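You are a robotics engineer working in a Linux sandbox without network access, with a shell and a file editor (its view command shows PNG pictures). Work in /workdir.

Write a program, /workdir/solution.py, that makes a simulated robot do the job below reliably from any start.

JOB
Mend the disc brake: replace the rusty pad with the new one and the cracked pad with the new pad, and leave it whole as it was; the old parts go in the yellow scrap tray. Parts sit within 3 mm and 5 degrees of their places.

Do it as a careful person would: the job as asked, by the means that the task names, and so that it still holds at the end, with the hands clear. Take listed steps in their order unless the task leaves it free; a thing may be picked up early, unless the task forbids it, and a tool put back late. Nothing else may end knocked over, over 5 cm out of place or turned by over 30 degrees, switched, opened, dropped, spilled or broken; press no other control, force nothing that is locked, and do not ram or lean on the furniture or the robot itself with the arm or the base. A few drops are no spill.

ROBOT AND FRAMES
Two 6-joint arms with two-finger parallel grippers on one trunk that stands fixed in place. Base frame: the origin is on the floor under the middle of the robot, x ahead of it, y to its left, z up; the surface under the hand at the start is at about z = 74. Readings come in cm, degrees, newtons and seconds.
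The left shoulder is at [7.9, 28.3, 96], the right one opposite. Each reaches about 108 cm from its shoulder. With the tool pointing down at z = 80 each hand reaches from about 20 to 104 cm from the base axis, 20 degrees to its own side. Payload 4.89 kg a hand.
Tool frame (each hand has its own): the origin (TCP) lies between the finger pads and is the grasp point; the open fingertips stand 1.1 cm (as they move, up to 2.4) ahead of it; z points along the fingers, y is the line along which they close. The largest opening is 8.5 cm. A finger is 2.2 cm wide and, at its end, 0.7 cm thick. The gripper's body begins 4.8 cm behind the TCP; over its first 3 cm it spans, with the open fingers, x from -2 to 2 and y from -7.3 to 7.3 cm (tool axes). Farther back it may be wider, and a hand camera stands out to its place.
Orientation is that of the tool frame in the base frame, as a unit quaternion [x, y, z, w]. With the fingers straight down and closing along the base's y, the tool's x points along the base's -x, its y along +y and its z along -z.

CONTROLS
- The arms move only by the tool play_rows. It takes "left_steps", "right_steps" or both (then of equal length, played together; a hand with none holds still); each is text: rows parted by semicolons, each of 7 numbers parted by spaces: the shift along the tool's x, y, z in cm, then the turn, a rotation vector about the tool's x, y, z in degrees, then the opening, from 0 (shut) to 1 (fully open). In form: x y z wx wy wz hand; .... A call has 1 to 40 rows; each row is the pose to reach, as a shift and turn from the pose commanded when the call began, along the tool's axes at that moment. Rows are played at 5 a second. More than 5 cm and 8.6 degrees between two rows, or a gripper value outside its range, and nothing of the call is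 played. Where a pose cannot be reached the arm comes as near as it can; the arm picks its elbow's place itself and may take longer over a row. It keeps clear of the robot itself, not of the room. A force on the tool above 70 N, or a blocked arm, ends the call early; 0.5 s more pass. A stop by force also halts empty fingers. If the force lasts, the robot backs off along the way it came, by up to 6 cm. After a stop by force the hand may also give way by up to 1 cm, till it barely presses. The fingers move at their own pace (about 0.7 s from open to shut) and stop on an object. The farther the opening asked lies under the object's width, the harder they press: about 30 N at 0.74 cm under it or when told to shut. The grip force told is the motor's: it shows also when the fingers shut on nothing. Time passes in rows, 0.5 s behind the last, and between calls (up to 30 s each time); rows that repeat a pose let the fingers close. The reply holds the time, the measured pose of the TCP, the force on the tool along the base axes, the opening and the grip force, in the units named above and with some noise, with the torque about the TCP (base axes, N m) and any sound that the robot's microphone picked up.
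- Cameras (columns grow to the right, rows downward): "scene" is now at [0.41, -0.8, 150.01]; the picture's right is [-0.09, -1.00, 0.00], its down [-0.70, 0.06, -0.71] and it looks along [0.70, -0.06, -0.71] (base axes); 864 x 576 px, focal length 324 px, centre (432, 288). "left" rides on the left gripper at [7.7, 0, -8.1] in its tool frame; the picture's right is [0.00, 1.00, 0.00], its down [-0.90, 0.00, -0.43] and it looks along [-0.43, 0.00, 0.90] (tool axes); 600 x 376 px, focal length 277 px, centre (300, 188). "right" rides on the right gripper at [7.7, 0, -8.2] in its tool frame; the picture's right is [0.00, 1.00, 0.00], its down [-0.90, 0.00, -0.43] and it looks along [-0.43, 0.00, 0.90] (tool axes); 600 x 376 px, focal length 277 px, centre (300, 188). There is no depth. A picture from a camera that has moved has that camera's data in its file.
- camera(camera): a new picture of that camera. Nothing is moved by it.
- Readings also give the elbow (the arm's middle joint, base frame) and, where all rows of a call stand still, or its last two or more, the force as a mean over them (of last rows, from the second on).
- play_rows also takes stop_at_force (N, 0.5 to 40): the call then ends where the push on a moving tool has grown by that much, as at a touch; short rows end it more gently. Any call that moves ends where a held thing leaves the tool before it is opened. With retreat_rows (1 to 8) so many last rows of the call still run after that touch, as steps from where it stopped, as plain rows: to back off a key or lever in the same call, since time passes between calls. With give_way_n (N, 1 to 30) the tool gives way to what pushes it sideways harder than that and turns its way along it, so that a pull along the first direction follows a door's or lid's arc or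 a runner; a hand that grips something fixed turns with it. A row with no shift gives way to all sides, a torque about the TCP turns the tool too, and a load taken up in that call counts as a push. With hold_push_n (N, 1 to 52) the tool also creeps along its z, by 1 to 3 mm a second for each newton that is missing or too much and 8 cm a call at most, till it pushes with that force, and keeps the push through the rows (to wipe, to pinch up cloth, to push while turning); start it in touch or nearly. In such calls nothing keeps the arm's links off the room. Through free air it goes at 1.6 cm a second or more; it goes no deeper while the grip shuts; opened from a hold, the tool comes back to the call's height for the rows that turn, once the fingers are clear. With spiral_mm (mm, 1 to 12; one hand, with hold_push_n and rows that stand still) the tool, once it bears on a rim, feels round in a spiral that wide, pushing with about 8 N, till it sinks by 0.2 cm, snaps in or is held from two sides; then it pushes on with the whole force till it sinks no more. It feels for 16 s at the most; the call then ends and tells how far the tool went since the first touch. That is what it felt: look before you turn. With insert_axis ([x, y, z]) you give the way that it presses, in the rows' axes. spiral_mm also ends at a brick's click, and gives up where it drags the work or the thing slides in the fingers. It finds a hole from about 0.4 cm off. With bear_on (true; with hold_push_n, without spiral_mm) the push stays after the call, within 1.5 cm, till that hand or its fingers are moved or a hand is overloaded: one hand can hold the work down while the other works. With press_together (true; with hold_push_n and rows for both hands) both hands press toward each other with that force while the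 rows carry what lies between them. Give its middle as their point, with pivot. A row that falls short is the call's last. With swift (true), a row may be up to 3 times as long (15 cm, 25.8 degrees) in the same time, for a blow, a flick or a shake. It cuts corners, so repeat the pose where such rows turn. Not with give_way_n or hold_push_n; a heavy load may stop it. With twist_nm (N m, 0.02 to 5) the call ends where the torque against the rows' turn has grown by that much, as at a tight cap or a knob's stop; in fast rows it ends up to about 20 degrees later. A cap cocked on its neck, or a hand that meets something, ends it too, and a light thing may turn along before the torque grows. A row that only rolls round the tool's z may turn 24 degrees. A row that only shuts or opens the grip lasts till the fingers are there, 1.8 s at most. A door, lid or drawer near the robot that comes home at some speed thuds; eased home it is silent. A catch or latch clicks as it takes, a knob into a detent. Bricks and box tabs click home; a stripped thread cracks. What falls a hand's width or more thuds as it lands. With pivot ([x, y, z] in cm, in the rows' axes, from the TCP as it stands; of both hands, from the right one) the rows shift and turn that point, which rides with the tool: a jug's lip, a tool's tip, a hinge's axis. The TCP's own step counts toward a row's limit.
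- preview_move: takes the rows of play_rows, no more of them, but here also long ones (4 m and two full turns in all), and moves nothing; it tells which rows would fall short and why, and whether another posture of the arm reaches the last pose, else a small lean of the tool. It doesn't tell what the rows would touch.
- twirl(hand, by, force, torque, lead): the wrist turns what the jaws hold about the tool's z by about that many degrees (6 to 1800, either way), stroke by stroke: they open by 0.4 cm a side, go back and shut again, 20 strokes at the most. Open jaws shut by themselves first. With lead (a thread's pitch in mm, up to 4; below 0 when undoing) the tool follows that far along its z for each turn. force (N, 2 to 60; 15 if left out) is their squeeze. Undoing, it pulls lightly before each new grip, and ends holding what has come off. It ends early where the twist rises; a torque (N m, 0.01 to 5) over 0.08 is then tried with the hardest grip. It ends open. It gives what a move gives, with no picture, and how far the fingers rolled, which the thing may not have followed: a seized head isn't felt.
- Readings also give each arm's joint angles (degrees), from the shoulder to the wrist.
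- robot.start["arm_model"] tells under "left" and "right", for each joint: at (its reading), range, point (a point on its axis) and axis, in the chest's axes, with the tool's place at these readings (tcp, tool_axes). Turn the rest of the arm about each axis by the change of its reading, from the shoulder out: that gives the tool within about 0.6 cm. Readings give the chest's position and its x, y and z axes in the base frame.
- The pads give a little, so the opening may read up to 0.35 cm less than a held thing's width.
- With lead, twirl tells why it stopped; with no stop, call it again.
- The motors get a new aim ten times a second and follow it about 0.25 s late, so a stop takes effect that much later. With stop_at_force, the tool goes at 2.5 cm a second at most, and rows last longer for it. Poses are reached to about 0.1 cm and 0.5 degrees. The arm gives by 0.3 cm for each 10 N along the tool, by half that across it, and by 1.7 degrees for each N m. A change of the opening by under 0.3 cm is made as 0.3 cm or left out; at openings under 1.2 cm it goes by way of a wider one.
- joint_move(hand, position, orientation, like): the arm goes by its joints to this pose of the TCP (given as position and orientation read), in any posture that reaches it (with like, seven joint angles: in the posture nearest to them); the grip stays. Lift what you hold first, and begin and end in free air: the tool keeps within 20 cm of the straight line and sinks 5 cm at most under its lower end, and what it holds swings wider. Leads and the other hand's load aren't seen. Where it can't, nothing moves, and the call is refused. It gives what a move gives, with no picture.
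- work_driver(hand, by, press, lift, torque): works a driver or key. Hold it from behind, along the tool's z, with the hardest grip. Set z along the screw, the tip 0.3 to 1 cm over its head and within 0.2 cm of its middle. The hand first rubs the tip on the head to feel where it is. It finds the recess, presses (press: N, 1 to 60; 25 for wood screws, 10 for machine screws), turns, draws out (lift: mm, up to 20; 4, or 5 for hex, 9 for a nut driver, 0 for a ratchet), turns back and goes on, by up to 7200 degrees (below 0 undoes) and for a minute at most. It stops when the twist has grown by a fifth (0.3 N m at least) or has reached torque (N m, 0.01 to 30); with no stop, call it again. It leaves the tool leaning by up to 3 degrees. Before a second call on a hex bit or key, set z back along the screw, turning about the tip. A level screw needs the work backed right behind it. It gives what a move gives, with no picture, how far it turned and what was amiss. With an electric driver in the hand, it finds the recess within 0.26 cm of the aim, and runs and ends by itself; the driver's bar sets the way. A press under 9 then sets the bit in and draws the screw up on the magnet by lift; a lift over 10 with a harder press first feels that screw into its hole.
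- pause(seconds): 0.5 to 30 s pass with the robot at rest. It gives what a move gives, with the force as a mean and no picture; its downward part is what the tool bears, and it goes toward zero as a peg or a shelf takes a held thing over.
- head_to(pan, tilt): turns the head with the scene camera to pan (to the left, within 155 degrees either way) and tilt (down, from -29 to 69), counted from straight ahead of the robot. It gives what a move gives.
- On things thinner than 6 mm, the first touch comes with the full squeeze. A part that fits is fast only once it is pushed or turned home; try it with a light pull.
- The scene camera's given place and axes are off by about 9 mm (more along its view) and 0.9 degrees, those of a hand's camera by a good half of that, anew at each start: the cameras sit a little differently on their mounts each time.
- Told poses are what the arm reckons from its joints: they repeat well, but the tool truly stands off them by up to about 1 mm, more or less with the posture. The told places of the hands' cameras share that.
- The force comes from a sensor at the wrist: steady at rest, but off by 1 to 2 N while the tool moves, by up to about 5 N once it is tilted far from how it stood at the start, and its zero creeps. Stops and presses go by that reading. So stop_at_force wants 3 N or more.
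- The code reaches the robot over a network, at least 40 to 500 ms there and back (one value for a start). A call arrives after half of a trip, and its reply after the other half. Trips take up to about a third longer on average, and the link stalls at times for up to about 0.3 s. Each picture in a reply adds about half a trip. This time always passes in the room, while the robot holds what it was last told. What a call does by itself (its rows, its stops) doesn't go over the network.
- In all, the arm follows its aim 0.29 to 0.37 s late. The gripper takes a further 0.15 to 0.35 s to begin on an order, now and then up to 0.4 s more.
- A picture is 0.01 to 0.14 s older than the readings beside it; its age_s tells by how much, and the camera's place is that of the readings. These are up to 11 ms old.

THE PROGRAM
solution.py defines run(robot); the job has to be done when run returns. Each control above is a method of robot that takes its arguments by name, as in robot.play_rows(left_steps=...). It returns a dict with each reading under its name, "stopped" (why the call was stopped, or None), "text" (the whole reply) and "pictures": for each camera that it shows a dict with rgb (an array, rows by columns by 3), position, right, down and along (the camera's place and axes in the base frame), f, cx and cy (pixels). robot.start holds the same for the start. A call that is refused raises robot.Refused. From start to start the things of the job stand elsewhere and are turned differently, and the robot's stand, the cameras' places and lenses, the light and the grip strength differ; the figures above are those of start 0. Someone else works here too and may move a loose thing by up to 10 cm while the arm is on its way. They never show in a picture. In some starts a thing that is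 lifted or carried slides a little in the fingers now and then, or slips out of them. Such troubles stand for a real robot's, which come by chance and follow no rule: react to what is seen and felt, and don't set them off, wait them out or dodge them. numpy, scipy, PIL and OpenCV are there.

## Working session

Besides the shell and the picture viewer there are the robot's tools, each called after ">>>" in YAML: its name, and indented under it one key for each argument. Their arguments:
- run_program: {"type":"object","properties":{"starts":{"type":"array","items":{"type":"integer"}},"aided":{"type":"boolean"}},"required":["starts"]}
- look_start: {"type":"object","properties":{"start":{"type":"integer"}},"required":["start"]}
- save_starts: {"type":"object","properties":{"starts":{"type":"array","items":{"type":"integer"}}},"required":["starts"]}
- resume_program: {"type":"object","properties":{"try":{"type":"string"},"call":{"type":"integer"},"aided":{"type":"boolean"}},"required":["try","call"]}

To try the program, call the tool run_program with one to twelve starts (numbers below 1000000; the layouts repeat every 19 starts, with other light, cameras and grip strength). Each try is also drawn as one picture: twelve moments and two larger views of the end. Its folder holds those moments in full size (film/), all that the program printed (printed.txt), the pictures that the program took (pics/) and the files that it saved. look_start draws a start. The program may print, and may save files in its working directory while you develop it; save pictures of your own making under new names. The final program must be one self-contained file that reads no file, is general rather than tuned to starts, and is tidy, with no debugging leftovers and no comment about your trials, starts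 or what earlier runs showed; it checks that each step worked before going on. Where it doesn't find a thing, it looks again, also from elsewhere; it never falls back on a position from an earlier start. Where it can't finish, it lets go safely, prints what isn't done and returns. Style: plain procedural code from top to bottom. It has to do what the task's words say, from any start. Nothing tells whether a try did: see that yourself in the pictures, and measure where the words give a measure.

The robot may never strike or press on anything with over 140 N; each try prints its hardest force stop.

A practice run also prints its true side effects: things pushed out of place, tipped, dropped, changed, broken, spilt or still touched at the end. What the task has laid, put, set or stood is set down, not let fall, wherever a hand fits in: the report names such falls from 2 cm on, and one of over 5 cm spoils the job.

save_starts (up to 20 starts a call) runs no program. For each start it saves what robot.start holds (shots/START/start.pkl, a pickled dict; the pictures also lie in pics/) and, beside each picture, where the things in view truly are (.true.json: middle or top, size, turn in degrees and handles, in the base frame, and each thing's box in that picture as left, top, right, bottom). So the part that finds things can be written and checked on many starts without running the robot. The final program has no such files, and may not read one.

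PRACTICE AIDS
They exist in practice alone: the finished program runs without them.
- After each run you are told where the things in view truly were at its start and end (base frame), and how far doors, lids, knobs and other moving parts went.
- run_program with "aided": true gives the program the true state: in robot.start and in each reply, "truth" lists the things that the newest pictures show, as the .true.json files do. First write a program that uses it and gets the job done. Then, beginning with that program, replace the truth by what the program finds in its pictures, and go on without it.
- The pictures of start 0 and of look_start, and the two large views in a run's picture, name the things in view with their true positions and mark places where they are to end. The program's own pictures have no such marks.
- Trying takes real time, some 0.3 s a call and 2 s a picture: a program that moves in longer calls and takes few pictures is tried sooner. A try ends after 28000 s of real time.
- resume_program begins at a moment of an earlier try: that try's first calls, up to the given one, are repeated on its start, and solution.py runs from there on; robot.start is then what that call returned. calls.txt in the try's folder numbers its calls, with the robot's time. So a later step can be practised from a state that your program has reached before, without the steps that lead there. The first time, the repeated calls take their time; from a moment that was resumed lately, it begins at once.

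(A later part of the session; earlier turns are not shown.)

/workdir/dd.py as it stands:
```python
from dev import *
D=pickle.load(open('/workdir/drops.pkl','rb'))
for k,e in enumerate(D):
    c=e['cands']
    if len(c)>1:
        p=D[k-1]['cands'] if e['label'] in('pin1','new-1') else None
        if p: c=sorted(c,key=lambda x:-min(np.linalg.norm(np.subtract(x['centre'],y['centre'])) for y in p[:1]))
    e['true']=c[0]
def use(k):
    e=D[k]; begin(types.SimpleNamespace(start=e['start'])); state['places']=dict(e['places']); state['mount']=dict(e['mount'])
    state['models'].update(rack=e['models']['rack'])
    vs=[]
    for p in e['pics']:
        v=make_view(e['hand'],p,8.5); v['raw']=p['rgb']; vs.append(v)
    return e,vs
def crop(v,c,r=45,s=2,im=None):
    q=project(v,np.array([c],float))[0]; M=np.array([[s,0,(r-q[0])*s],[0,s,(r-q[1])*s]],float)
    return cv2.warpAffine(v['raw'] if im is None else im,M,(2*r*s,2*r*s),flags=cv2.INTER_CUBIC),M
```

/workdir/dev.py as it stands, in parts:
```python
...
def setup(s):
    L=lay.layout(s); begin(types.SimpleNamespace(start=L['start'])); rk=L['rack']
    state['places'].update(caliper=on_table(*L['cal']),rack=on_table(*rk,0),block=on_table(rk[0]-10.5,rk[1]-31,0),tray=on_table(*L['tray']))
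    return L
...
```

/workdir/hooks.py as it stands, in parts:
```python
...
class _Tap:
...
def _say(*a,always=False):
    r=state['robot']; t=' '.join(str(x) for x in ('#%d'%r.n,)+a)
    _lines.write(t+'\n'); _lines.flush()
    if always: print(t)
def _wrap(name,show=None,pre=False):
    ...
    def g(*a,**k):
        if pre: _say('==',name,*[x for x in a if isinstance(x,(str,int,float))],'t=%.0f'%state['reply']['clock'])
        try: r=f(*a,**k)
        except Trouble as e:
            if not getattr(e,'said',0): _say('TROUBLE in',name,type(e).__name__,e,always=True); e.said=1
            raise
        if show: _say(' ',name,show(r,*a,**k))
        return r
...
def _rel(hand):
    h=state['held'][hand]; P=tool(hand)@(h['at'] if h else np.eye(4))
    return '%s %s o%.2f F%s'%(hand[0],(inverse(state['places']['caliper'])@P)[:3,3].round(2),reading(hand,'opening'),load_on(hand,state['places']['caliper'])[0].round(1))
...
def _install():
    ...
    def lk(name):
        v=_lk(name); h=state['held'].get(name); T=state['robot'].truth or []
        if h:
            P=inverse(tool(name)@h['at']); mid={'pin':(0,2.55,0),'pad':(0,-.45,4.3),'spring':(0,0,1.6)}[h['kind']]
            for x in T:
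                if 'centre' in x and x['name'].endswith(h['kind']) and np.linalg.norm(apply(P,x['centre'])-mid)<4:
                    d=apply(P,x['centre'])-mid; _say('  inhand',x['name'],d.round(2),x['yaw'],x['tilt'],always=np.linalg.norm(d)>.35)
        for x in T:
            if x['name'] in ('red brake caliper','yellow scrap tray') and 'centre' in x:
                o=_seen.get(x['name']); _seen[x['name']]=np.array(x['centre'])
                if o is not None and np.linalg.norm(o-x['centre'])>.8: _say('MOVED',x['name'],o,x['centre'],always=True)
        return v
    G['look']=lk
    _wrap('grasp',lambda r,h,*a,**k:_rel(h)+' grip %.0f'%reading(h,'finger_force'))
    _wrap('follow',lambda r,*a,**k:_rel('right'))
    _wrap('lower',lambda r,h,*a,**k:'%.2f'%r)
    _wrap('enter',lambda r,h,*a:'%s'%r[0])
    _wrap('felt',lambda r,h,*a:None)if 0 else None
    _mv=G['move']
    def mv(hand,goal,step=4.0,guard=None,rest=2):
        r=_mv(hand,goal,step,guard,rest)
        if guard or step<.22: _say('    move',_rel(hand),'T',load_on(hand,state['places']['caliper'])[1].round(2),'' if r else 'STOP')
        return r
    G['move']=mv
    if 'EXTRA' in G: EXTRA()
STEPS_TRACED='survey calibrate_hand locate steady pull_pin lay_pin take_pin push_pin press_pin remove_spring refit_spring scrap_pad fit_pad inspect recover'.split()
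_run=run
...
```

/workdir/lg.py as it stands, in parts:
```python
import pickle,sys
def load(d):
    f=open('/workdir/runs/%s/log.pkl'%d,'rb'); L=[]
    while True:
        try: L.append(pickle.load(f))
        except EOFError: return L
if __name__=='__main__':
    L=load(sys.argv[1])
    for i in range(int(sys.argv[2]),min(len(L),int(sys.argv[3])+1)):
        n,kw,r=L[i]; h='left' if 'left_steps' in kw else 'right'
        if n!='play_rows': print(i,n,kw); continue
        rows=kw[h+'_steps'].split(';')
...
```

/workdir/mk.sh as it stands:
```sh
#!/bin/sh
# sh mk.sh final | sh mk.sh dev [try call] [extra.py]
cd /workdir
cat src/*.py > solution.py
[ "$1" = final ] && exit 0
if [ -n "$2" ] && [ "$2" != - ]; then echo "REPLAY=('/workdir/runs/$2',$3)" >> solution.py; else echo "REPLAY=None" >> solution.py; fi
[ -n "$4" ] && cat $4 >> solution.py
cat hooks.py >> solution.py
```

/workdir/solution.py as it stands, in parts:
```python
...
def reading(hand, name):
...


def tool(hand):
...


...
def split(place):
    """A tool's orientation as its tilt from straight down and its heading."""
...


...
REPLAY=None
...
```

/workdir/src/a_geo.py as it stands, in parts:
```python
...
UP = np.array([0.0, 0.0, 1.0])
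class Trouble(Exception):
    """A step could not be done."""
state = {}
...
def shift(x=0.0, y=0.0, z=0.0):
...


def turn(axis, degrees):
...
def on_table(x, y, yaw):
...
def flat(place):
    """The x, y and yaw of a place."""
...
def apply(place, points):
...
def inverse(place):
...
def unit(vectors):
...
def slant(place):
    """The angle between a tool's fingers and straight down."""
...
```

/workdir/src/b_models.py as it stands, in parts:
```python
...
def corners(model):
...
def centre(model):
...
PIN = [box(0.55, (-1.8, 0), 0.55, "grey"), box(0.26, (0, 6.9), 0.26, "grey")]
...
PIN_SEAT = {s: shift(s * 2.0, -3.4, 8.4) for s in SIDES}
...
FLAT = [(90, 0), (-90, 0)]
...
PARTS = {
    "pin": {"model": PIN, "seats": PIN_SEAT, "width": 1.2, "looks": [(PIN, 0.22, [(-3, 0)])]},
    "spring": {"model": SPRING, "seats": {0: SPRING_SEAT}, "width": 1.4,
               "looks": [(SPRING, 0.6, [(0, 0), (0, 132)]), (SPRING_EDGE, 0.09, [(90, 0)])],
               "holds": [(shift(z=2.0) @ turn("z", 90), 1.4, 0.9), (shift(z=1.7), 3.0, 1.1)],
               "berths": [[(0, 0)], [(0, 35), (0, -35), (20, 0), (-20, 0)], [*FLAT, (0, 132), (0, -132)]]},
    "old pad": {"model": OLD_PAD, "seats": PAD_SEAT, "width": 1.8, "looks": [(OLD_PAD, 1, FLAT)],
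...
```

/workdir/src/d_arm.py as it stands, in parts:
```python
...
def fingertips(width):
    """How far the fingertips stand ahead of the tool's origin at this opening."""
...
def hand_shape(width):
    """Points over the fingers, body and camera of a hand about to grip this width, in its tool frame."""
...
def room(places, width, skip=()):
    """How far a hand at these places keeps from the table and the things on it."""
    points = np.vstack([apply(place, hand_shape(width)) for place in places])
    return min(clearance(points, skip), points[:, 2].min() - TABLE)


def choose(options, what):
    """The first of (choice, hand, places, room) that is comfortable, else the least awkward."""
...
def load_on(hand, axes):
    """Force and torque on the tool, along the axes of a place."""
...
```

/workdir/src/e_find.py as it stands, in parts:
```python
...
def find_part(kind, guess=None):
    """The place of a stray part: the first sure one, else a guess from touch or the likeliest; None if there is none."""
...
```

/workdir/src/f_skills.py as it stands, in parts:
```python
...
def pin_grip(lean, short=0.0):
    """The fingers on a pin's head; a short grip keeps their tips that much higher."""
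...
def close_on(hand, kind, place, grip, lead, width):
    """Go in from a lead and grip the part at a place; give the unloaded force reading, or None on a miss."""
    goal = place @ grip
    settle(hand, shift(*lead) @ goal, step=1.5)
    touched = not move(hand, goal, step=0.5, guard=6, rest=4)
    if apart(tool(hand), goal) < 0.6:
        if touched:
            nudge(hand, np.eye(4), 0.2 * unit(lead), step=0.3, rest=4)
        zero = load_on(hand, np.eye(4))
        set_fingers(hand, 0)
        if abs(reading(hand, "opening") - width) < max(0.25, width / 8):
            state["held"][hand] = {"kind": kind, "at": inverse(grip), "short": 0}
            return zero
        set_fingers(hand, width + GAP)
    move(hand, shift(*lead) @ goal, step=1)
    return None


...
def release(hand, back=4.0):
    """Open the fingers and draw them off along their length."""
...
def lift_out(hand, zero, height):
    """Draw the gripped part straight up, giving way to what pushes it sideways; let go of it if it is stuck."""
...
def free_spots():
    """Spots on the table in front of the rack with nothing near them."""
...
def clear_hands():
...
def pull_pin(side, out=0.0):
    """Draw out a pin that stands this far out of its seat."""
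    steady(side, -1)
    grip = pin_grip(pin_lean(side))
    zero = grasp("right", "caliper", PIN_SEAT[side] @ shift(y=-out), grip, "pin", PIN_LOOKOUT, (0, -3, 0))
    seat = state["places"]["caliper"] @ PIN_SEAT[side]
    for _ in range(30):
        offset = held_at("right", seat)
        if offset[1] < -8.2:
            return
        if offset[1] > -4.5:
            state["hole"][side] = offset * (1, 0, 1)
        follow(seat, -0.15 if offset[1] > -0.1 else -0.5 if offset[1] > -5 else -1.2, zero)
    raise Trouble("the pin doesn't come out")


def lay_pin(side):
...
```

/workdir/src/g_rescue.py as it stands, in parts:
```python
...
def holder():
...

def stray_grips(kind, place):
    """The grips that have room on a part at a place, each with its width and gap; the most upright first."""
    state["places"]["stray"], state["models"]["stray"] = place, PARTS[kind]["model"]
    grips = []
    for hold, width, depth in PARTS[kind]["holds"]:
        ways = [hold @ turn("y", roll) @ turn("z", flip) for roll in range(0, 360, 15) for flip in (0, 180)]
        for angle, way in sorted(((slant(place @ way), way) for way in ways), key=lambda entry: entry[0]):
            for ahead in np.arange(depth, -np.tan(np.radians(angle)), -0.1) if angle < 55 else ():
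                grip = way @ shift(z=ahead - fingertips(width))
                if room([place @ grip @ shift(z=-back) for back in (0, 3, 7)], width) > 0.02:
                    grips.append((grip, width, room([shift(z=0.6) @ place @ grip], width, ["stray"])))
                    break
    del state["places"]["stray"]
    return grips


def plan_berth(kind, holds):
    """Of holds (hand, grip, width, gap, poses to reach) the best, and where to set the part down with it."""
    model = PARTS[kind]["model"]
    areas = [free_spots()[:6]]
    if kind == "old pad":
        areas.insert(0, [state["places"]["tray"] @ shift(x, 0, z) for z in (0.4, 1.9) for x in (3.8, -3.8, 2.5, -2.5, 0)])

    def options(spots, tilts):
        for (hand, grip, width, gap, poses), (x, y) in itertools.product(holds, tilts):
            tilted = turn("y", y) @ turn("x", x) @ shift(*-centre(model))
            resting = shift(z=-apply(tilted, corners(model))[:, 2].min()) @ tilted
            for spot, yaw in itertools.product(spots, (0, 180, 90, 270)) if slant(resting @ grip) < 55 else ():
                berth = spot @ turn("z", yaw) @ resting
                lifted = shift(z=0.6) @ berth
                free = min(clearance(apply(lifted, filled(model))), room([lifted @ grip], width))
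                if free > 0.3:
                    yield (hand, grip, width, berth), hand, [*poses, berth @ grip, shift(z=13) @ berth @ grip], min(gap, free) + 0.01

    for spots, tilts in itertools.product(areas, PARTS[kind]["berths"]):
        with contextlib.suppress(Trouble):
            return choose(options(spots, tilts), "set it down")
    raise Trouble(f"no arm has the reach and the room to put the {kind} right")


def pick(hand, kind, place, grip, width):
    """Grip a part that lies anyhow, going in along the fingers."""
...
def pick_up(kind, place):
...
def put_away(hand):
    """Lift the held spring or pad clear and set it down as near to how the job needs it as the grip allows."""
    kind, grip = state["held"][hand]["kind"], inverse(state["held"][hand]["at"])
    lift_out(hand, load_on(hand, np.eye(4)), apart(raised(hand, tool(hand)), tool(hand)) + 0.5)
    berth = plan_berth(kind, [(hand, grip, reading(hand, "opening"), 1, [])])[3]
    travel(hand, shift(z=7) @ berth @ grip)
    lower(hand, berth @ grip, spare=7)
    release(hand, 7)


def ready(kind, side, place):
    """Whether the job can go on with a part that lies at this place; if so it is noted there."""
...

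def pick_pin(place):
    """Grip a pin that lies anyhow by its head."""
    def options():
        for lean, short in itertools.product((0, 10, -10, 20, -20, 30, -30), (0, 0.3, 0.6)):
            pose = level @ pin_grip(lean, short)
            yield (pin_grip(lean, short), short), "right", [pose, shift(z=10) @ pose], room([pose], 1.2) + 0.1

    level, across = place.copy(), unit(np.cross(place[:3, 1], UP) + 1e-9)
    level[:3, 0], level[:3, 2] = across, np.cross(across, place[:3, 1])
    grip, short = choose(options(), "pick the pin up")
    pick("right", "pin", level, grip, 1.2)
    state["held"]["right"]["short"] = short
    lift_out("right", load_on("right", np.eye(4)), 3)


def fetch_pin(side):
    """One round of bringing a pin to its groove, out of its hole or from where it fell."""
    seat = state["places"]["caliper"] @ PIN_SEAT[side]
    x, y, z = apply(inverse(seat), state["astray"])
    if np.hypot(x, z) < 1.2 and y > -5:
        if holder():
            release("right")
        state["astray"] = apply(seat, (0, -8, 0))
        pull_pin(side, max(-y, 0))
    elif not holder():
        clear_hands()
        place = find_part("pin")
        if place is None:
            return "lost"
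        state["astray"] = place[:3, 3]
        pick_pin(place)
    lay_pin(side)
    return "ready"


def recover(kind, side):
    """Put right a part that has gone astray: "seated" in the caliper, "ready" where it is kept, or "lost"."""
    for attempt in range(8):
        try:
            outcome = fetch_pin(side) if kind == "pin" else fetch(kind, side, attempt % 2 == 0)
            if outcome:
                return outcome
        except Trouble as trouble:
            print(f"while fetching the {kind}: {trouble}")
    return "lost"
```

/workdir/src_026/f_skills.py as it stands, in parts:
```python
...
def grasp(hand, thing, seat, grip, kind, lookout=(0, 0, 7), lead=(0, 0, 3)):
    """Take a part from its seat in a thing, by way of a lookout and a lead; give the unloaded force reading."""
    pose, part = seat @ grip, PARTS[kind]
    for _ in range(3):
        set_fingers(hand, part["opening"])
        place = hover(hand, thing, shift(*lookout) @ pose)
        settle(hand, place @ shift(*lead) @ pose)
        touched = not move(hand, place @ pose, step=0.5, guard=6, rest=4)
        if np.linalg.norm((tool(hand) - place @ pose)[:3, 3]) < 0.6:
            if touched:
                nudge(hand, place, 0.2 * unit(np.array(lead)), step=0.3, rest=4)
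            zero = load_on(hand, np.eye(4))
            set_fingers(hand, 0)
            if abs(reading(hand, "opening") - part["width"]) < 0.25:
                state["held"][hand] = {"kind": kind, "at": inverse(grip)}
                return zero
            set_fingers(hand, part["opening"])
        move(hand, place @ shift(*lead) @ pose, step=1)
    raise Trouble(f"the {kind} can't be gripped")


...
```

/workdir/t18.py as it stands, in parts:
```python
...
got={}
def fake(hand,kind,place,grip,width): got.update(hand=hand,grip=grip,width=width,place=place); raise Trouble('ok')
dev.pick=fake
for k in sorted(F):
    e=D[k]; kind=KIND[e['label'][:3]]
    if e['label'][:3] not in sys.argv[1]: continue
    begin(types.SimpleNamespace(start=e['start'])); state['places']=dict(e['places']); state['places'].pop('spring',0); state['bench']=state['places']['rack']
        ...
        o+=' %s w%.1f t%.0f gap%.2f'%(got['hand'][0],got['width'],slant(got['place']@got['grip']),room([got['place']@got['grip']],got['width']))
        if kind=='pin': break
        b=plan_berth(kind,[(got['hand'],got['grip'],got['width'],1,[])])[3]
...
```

```bash
cd /workdir; cat > ed.py <<'X'
def sub(f,a,b):
    f='/workdir/src/'+f if '/' not in f and f[1]=='_' else f
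    s=open(f).read(); assert s.count(a)==1,(f,a,s.count(a))
    open(f,'w').write(s.replace(a,b))
def between(f,a,b,new):
    f='/workdir/src/'+f if '/' not in f and f[1]=='_' else f
    s=open(f).read(); i=s.index(a); j=s.index(b,i) if b else len(s)
    open(f,'w').write(s[:i]+new+s[j:])
X
python - <<'X'
from ed import *
sub('d_arm.py','''    points = np.vstack([apply(place, hand_shape(width)) for place in places])
''','''    shape = hand_shape(width)
    points = np.vstack([apply(place, shape) for place in places])
''')
sub('b_models.py','''"width": 1.2, "looks": [(PIN, 0.22, [(-3, 0)])]},''','''"width": 1.2, "looks": [(PIN, 0.22, [(-3, 0)])],
            "holds": [(shift(y=-0.9) @ turn("z", 90), 1.2, 0.5), (shift(y=2.0) @ turn("z", 90), 0.5, 0.4)],
            "berths": [[(-3, 0)]]},''')
sub('f_skills.py','''{"kind": kind, "at": inverse(grip), "short": 0}''','''{"kind": kind, "at": inverse(grip)}''')
sub('f_skills.py','''PIN_LOOKOUT, (0, -3, 0))
''','''PIN_LOOKOUT, (0, -3, 0))
    state["held"]["right"]["short"] = 0
''')
between('g_rescue.py','def stray_grips','def plan_berth','''def stray_grips(kind, place):
    """The grips that have room on a part at a place, each with its width and gap; the most upright first."""
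    state["places"]["stray"], state["models"]["stray"] = place, PARTS[kind]["model"]
    grips = []
    for hold, width, depth in PARTS[kind]["holds"]:
        ways = [hold @ turn("y", roll) @ turn("z", flip) for roll in range(0, 360, 10) for flip in (0, 180)]
        for angle, way in sorted(((slant(place @ way), way) for way in ways), key=lambda entry: entry[0]):
            reaches = np.arange(depth, -np.tan(np.radians(angle)), -0.1) if angle < 55 else ()
            depths = (way @ shift(z=ahead - fingertips(width)) for ahead in reaches)
            grip = next((grip for grip in depths if room([place @ grip], width) > 0.02), None)
            if grip is not None and room([place @ grip @ shift(z=-back) for back in (0.15, 0.3, 0.45, 3, 7)], width) > 0.02:
                grips.append((grip, width, room([shift(z=0.6) @ place @ grip], width, ["stray"])))
    del state["places"]["stray"]
    return grips


''')
between('g_rescue.py','def pick_pin','def recover','''def pick_pin(place):
    """Grip a pin that lies anyhow: so that it can go to its groove, or else in any way."""
    def options():
        for lean, short in itertools.product((0, 10, -10, 20, -20, 30, -30), (0, 0.3, 0.6)):
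            pose = level @ pin_grip(lean, short)
            yield (pin_grip(lean, short), short), "right", [pose, shift(z=10) @ pose], room([pose], 1.2) + 0.1

    level, across = place.copy(), unit(np.cross(place[:3, 1], UP) + 1e-9)
    level[:3, 0], level[:3, 2] = across, np.cross(across, place[:3, 1])
    try:
        grip, short = choose(options(), "pick the pin up")
    except Trouble:
        pick_up("pin", level)
    else:
        pick("right", "pin", level, grip, 1.2)
        state["held"]["right"]["short"] = short
        lift_out("right", load_on("right", np.eye(4)), 3)


def fetch_pin(side):
    """One round of bringing a pin to its groove, out of its hole or from where it fell."""
    seat = state["places"]["caliper"] @ PIN_SEAT[side]
    x, y, z = apply(inverse(seat), state["astray"])
    if np.hypot(x, z) < 1.2 and y > -5:
        if holder():
            release("right")
        state["astray"] = apply(seat, (0, -8, 0))
        pull_pin(side, max(-y, 0))
    elif not holder():
        clear_hands()
        place = find_part("pin")
        if place is None:
            return "lost"
        state["astray"] = place[:3, 3]
        pick_pin(place)
    if "short" not in state["held"][holder()]:
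        put_away(holder())
        return None
    lay_pin(side)
    return "ready"


''')
sub('g_rescue.py','Lift the held spring or pad clear','Lift the held part clear')
sub('t18.py',"if kind=='pin': break","if kind=='pin' and got['width']==1.2 and abs(got['grip'][1,2]-.5)<.01 and got['grip'][1,0]>0: o+=' GROOVE'; break")
X
export OMP_NUM_THREADS=1 OPENBLAS_NUM_THREADS=1; (python t18.py spr,pin > o1.txt 2>&1 &  python t18.py old,new > o2.txt 2>&1; wait); cat o1.txt; cut -c1-150 o2.txt
```

```text
0 pin-1 | sl3 z0.5 r w1.2 t7 gap0.04>t7 3s | sl3 z0.5 r w1.2 t27 gap0.19>t27 0s | sl3 z0.5 r w1.2 t27 gap0.19>t27 0s | sl3 z0.5 r w1.2 t27 gap0.19>t27 0s
1 pin1 | sl34 z2.5 l w1.2 t25 gap0.12>t3 4s | sl3 z0.5 r w1.2 t27 gap0.19>t27 0s | sl3 z0.5 r w1.2 t27 gap0.19>t27 0s | sl3 z0.5 r w1.2 t27 gap0.19>t27 0s
7 pin-1 | sl3 z0.5 r w1.2 t27 gap0.19>t27 0s | sl3 z0.5 r w1.2 t27 gap0.19>t27 0s | sl3 z0.5 r w1.2 t27 gap0.19>t27 0s | sl3 z0.5 r w1.2 t27 gap0.19>t27 0s
8 pin1 | sl3 z0.5 r w1.2 t3 gap0.11>t3 4s | sl3 z0.5 r w1.2 t27 gap0.19>t27 0s | sl3 z0.5 r w1.2 t27 gap0.19>t27 0s | sl3 z0.5 r w1.2 t27 gap0.19>t27 0s
9 spring | sl90 z1.5 l w1.4 t40 gap0.10>t50 1s | sl0 z1.6 READY
Traceback (most recent call last):
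  File "/workdir/t18.py", line 25, in <module>
    b=plan_berth(kind,[(got['hand'],got['grip'],got['width'],1,[])])[3]
      ~~~~~~~~~~^^^^^^^^^^^^^^^^^^^^^^^^^^^^^^^^^^^^^^^^^^^^^^^^^^^^
  File "/workdir/src/g_rescue.py", line 44, in plan_berth
    raise Trouble(f"no arm has the reach and the room to put the {kind} right")
dev.Trouble: no arm has the reach and the room to put the pin right
3 old1 | sl92 z2.8 r w6.2 t8 gap0.05>t10 6s | sl90 z1.1 READY
4 old-1 | sl71 z2.5 r w6.2 t29 gap0.09>t10 8s | sl90 z1.1 READY
5 new1 | sl41 z6.3 l w6.2 t2 gap0.76>t40 5s | sl0 z4.3 READY
6 new-1 | sl57 z10.1 l w6.2 t7 gap0.03>t50 5s | sl0 z4.3 READY
10 old1 | sl87 z2.9 l w1.8 t32 gap0.46>t10 7s | sl90 z1.1 READY
12 new1 | sl44 z3.8 l w6.2 t7 gap0.48>t50 7s | sl0 z4.3 READY
13 new-1 | sl103 z1.1 r w1.8 t53 gap0.06>t50 5s | sl0 z4.3 READY
18 old-1 | sl89 z1.1 READY
19 new1 | sl90 z0.7 l w6.2 t40 gap0.08>t50 7s | sl0 z4.3 READY
20 new-1 | sl33 z12.1 l w1.4 t26 gap0.98>t20 5s | sl0 z4.3 READY
27 old1 | sl73 z2.4 r w1.8 t13 gap0.58>t30 6s | sl90 z1.1 READY
28 old-1 | sl76 z2.3 r w6.2 t14 gap0.06>t0 7s | sl90 z1.1 READY
29 new1 | sl90 z0.7 l w6.2 t40 gap0.08>t50 7s | sl0 z4.3 READY
30 new-1 | sl18 z12.3 r w6.2 t54 gap0.32>t50 4s | sl0 z4.3 READY
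34 old1 | sl88 z1.1 READY
35 old-1 | sl84 z2.8 r w6.2 t26 gap0.05>t10 6s | sl90 z1.1 READY
37 new-1 | sl85 z2.2 r w1.8 t38 gap0.46>t50 5s | sl0 z4.3 READY
41 old1 | sl70 z2.7 r w6.2 t10 gap0.07>t10 7s | sl90 z1.1 READY
42 old-1 | sl103 z1.5 READY
43 new1 | sl90 z0.7 l w6.2 t40 gap0.08>t50 8s | sl0 z4.3 READY
44 new-1 | sl57 z10.1 l w6.2 t7 gap0.26>t50 5s | sl0 z4.3 READY
48 old1 | sl97 z2.2 READY
50 new1 | sl1 z13.7 l w6.2 t9 gap3.77>t10 3s | sl0 z4.3 READY
51 new-1 | sl1 z4.7 l w6.2 t1 gap0.62>t0 3s | sl0 z4.3 READY
55 old1 | sl72 z2.5 r w1.8 t12 gap0.74>t30 10s | sl90 z1.1 READY
56 old-1 | sl75 z2.4 r w6.2 t6 gap0.05>t10 7s | sl90 z1.1 READY
57 new1 | sl19 z4.3 l w6.2 t1 gap1.02>t20 4s | sl0 z4.3 READY
58 new-1 | sl57 z10.1 l w6.2 t7 gap0.21>t50 4s | sl0 z4.3 READY
62 old1 | sl68 z2.6 r w6.5 t27 gap0.10>t20 11s | sl90 z1.1 READY
63 old-1 | sl92 z1.7 READY
64 new1 | sl57 z3.2 l w6.2 t8 gap0.07>t50 5s | sl0 z4.3 READY
65 new-1 | sl87 z10.0 l w6.2 t37 gap0.13>t50 4s | sl0 z4.3 READY
```

```bash
cd /workdir; python - <<'X'
from ed import *
sub('t18.py',"if kind=='pin' and got['width']==1.2 and abs(got['grip'][1,2]-.5)<.01 and got['grip'][1,0]>0:","if kind=='pin' and 'gen' not in got:")
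sub('t18.py',"dev.pick=fake","dev.pick=fake\n_pu=pick_up\ndef pu(*a): got['gen']=1; return _pu(*a)\ndev.pick_up=pu")
sub('hooks.py',"mid={'pin':(0,2.55,0),'pad':(0,-.45,4.3),'spring':(0,0,1.6)}[h['kind']]","mid=centre(PARTS[h['kind']]['model'])")
sub('hooks.py',"x['name'].endswith(h['kind'])","x['name'].endswith(h['kind'].split()[-1])")
between('hooks.py',"STEPS_TRACED='survey",None,'''STEPS_TRACED='survey calibrate_hand locate steady pull_pin lay_pin take_pin push_pin press_pin carry_out recover fetch fetch_pin find_part pick_up pick_pin put_away withdraw'.split()
_run=run
def run(robot):
    _install(); t=_time.time()
    try: _run(_Tap(robot,REPLAY))
    except Exception as e:
        _say('ENDED BY',_tb.format_exc()[-900:],always=True)
    _say('end t=%.0f real %.0f'%(state['reply']['clock'],_time.time()-t),always=True)
''')
sub('hooks.py',"if not getattr(e,'said',0): _say('TROUBLE in',name,type(e).__name__,e,always=True); e.said=1","if not getattr(e,'said',0): _say('TROUBLE in',name,e); e.said=1")
sub('hooks.py',"    _wrap('felt',lambda r,h,*a:None)if 0 else None\n",'''    def _pose(kind,p):
        c=apply(p,centre(PARTS[kind]['model'])); T=[x for x in state['robot'].truth or [] if 'centre' in x and x['name'].endswith(kind.split()[-1])]
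        T=min(T,key=lambda x:np.linalg.norm(c-x['centre'])) if T else None
        return '%s sl%.0f'%(c,180-slant(p))+(' err %.2f true %s tilt %s'%(np.linalg.norm(c-T['centre']),T['name'],T['tilt']) if T else '')
    _wrap('hunt',lambda r,v,kind,near,reach,*a:'%s n%d r%d %.2f %s'%(kind,len(v),reach,r[0],_pose(kind,r[1])))
    _wrap('feel_top',lambda r,*a:'%.2f'%r)
    _wrap('fetch',lambda r,*a:r)
    _wrap('plan_berth',lambda r,kind,*a:'%s w%.1f slant%.0f at %s sl%.0f'%(r[0],r[2],slant(r[3]@r[1]),r[3][:3,3],180-slant(r[3])))
    _wrap('close_on',lambda r,h,kind,place,grip,lead,w:'%s %s w%.1f slant%.0f o%.2f off %s'%(r is not None,h,w,slant(place@grip),reading(h,'opening'),(tool(h)-place@grip)[:3,3]))
''')
sub('hooks.py',"    _wrap('grasp',lambda r,h,*a,**k:_rel(h)+' grip %.0f'%reading(h,'finger_force'))\n","    _wrap('grasp',lambda r,h,*a,**k:_rel(h)+' grip %.0f'%reading(h,'finger_force'))\n")
X
cat > x3.py <<'X'

# dev only: let parts go 1-9 s after a lift, as a slip would
DROP={'pin':.25,'spring':.6,'old pad':.5,'new pad':.6}
_sim={'at':None,'rng':None,'step':None,'done':set()}
def EXTRA():
    G=globals(); lo=G['lift_out']; pl=G['play']; co=G['carry_out']; tp=G['take_pin']; pp=G['pull_pin']
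    def arm(hand,a,b):
        if _sim['rng'] is None: _sim['rng']=np.random.default_rng(int(state['robot'].start['pictures']['scene']['rgb'].sum()))
        if _sim['step'] in _sim['done']: return
        _sim['done'].add(_sim['step'])
        u,t=_sim['rng'].random(),_sim['rng'].uniform(a,b)
        if u<DROP[state['held'][hand]['kind']]: _sim['at']=(hand,state['reply']['clock']+t)
    def co2(name,*a): _sim['step']=name; _sim['at']=None; return co(name,*a)
    def lo2(hand,zero,h): arm(hand,3,13); return lo(hand,zero,h)
    def tp2(side): tp(side); arm('right',0,10)
    def pp2(*a): pp(*a); arm('right',0,8)
    def pl2(hand,rows,**o):
        at=_sim['at']
        if at and at[0]==hand and state['held'][hand]:
            k=int((at[1]-state['reply']['clock'])*5)
            if k<len(rows):
                k=max(k,0); _sim['at']=None; rows=(list(rows)+[rows[-1]]*4)[:k+4][:40]; op=min(1,(reading(hand,'opening')+.9)/8.5)
                text=';'.join(' '.join('%.4f'%v for v in (*r,0 if i<k else op)) for i,r in enumerate(rows))
                state['reply']=state['robot'].play_rows(**{hand+'_steps':text},**o)
                _say('SIMDROP',state['held'][hand]['kind'],(tool(hand)@state['held'][hand]['at'])[:3,3],always=True)
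                state['reply']=state['robot'].play_rows(**{hand+'_steps':';'.join(['0 0 0 0 0 0 %.3f'%op]*4)})
                return pl(hand,[np.zeros(6)]*6)
        return pl(hand,rows,**o)
    G.update(carry_out=co2,lift_out=lo2,take_pin=tp2,pull_pin=pp2,play=pl2)
X
grep -n "JOB\b" src/h_run.py; export OMP_NUM_THREADS=1; python t18.py spr,pin 2>&1 | cut -c1-160; sh mk.sh dev - - x3.py; python -c "
import ast;ast.parse(open('solution.py').read())"; python -m pyflakes solution.py 2>&1 | head
```

```text
4:JOB = [
85:    undone = [entry[0] for entry in JOB]
86:    for name, step, kind, side, aim in JOB if surveyed() else ():
0 pin-1 | sl3 z0.5 r w1.2 t7 gap0.04>t7 4s | sl3 z0.5 r w1.2 t27 gap0.19 GROOVE
1 pin1 | sl34 z2.5 l w1.2 t25 gap0.12>t3 4s | sl3 z0.5 r w1.2 t27 gap0.19 GROOVE
7 pin-1 | sl3 z0.5 r w1.2 t27 gap0.19 GROOVE
8 pin1 | sl3 z0.5 r w1.2 t3 gap0.11>t3 4s | sl3 z0.5 r w1.2 t27 gap0.19 GROOVE
9 spring | sl90 z1.5 l w1.4 t40 gap0.10>t50 1s | sl0 z1.6 READY
14 pin-1 | sl36 z2.6 r w1.2 t17 gap0.58 GROOVE
15 pin1 | sl3 z0.5 l w1.2 t23 gap0.05>t23 3s | sl3 z0.5 r w1.2 t27 gap0.19 GROOVE
22 pin1 | sl3 z0.5 r w1.2 t27 gap0.19 GROOVE
23 spring | sl44 z11.8 l w1.4 t31 gap0.48>t30 3s | sl0 z1.6 READY
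24 pin-1 | sl67 z1.9 r w1.2 t9 gap0.65 GROOVE
25 pin1 | sl3 z0.5 l w0.5 t17 gap0.10>t17 6s | sl3 z0.5 r w1.2 t27 gap0.19 GROOVE
26 spring | sl90 z1.5 l w1.4 t0 gap0.13>t0 2s | sl90 z1.5 l w1.4 t50 gap0.08>t40 2s | sl0 z1.6 READY
31 pin-1 | sl3 z0.5 r w1.2 t27 gap0.19 GROOVE
32 pin1 | sl3 z0.5 r w1.2 t27 gap0.19 GROOVE
33 spring | sl0 z1.6 READY
38 pin-1 | sl25 z1.1 l w0.5 t4 gap0.60>t3 2s | sl3 z0.5 r w1.2 t27 gap0.19 GROOVE
39 pin1 | sl3 z0.5 l w0.5 t43 gap0.06>t43 4s | sl3 z0.5 r w1.2 t27 gap0.19 GROOVE
40 spring | sl132 z1.6 l w3.0 t2 gap0.39>t2 3s | sl132 z1.6 l w3.0 t2 gap0.39>t2 3s | sl132 z1.6 l w3.0 t2 gap0.39>t2 3s | sl132 z1.6 l w3.0 t2 gap0.39>t2 3s
45 pin-1 | sl62 z1.4 r w1.2 t39 gap0.00 GROOVE
46 pin1 | sl3 z0.5 r w1.2 t27 gap0.19 GROOVE
47 spring | sl0 z1.6 l w1.4 t20 gap0.78>t20 4s | sl0 z1.6 READY
52 pin-1 | sl3 z0.5 r w1.2 t27 gap0.00 GROOVE
53 pin1 | sl28 z2.6 r w1.2 t32 gap0.09>t7 6s | sl3 z0.5 l w1.2 t3 gap0.11>t3 3s | sl3 z0.5 r w1.2 t27 gap0.19 GROOVE
54 spring | sl132 z1.6 l w3.0 t52 gap0.04>t45 3s | sl35 z2.9 l w3.0 t5 gap1.81>t30 3s | sl0 z1.6 READY
59 pin-1 | sl70 z0.8 r w1.2 t26 gap0.05 GROOVE
60 pin1 | sl155 z1.2 r w1.2 t21 gap0.61 GROOVE
python3.13: No module named pyflakes
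```

```bash
cd /workdir; python - <<'X'
from ed import *
sub('b_models.py','''[[(0, 0)], [(0, 35), (0, -35), (20, 0), (-20, 0)], [*FLAT, (0, 132), (0, -132)]]},''','''[[(0, 0)], [(0, 35), (0, -35), (20, 0), (-20, 0)], [(0, 55), (0, -55)], [*FLAT, (0, 132)]]},''')
X
cat > t21.py <<'X'
# from each resting pose on the first free spot, is there a way to 'ready' in every layout?
from dev import *
import dev,sys
got={}
def fake(hand,kind,place,grip,width): got.update(hand=hand,grip=grip,width=width,place=place); raise Trouble('ok')
dev.pick=fake
for s in map(int,sys.argv[1].split(',')):
    o=str(s)
    for kind,(x,y) in (('spring',(0,132)),('spring',(90,0)),('new pad',(90,0)),('new pad',(-90,0)),('old pad',(90,0))):
      for yaw in (0,90):
        setup(s); state['bench']=state['places']['rack']; m=PARTS[kind]['model']
        if kind!='spring': state['places']['spring']=free_spots()[0]
        t=turn('y',y)@turn('x',x)@shift(*-centre(m)); p=free_spots()[0]@turn('z',yaw)@shift(z=-apply(t,corners(m))[:,2].min())@t
        for n in range(4):
            if ready(kind,1 if kind!='spring' else 0,p): break
            try: pick_up(kind,p)
            except Trouble as e:
                if str(e)!='ok': n=9; break
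            p=plan_berth(kind,[(got['hand'],got['grip'],got['width'],1,[])])[3]
            if kind=='spring' and slant(p)>120: p=on_table(*flat(p))
        o+=' %s%d:%d'%(kind[0],x+y,n)
    print(o,flush=True)
X
sh mk.sh dev - - x3.py; export OMP_NUM_THREADS=1; nohup python t21.py 0,1,2,4,5,7,8,11,12,15,17 > o1.txt 2>&1 &
```

```text
(no output)
```

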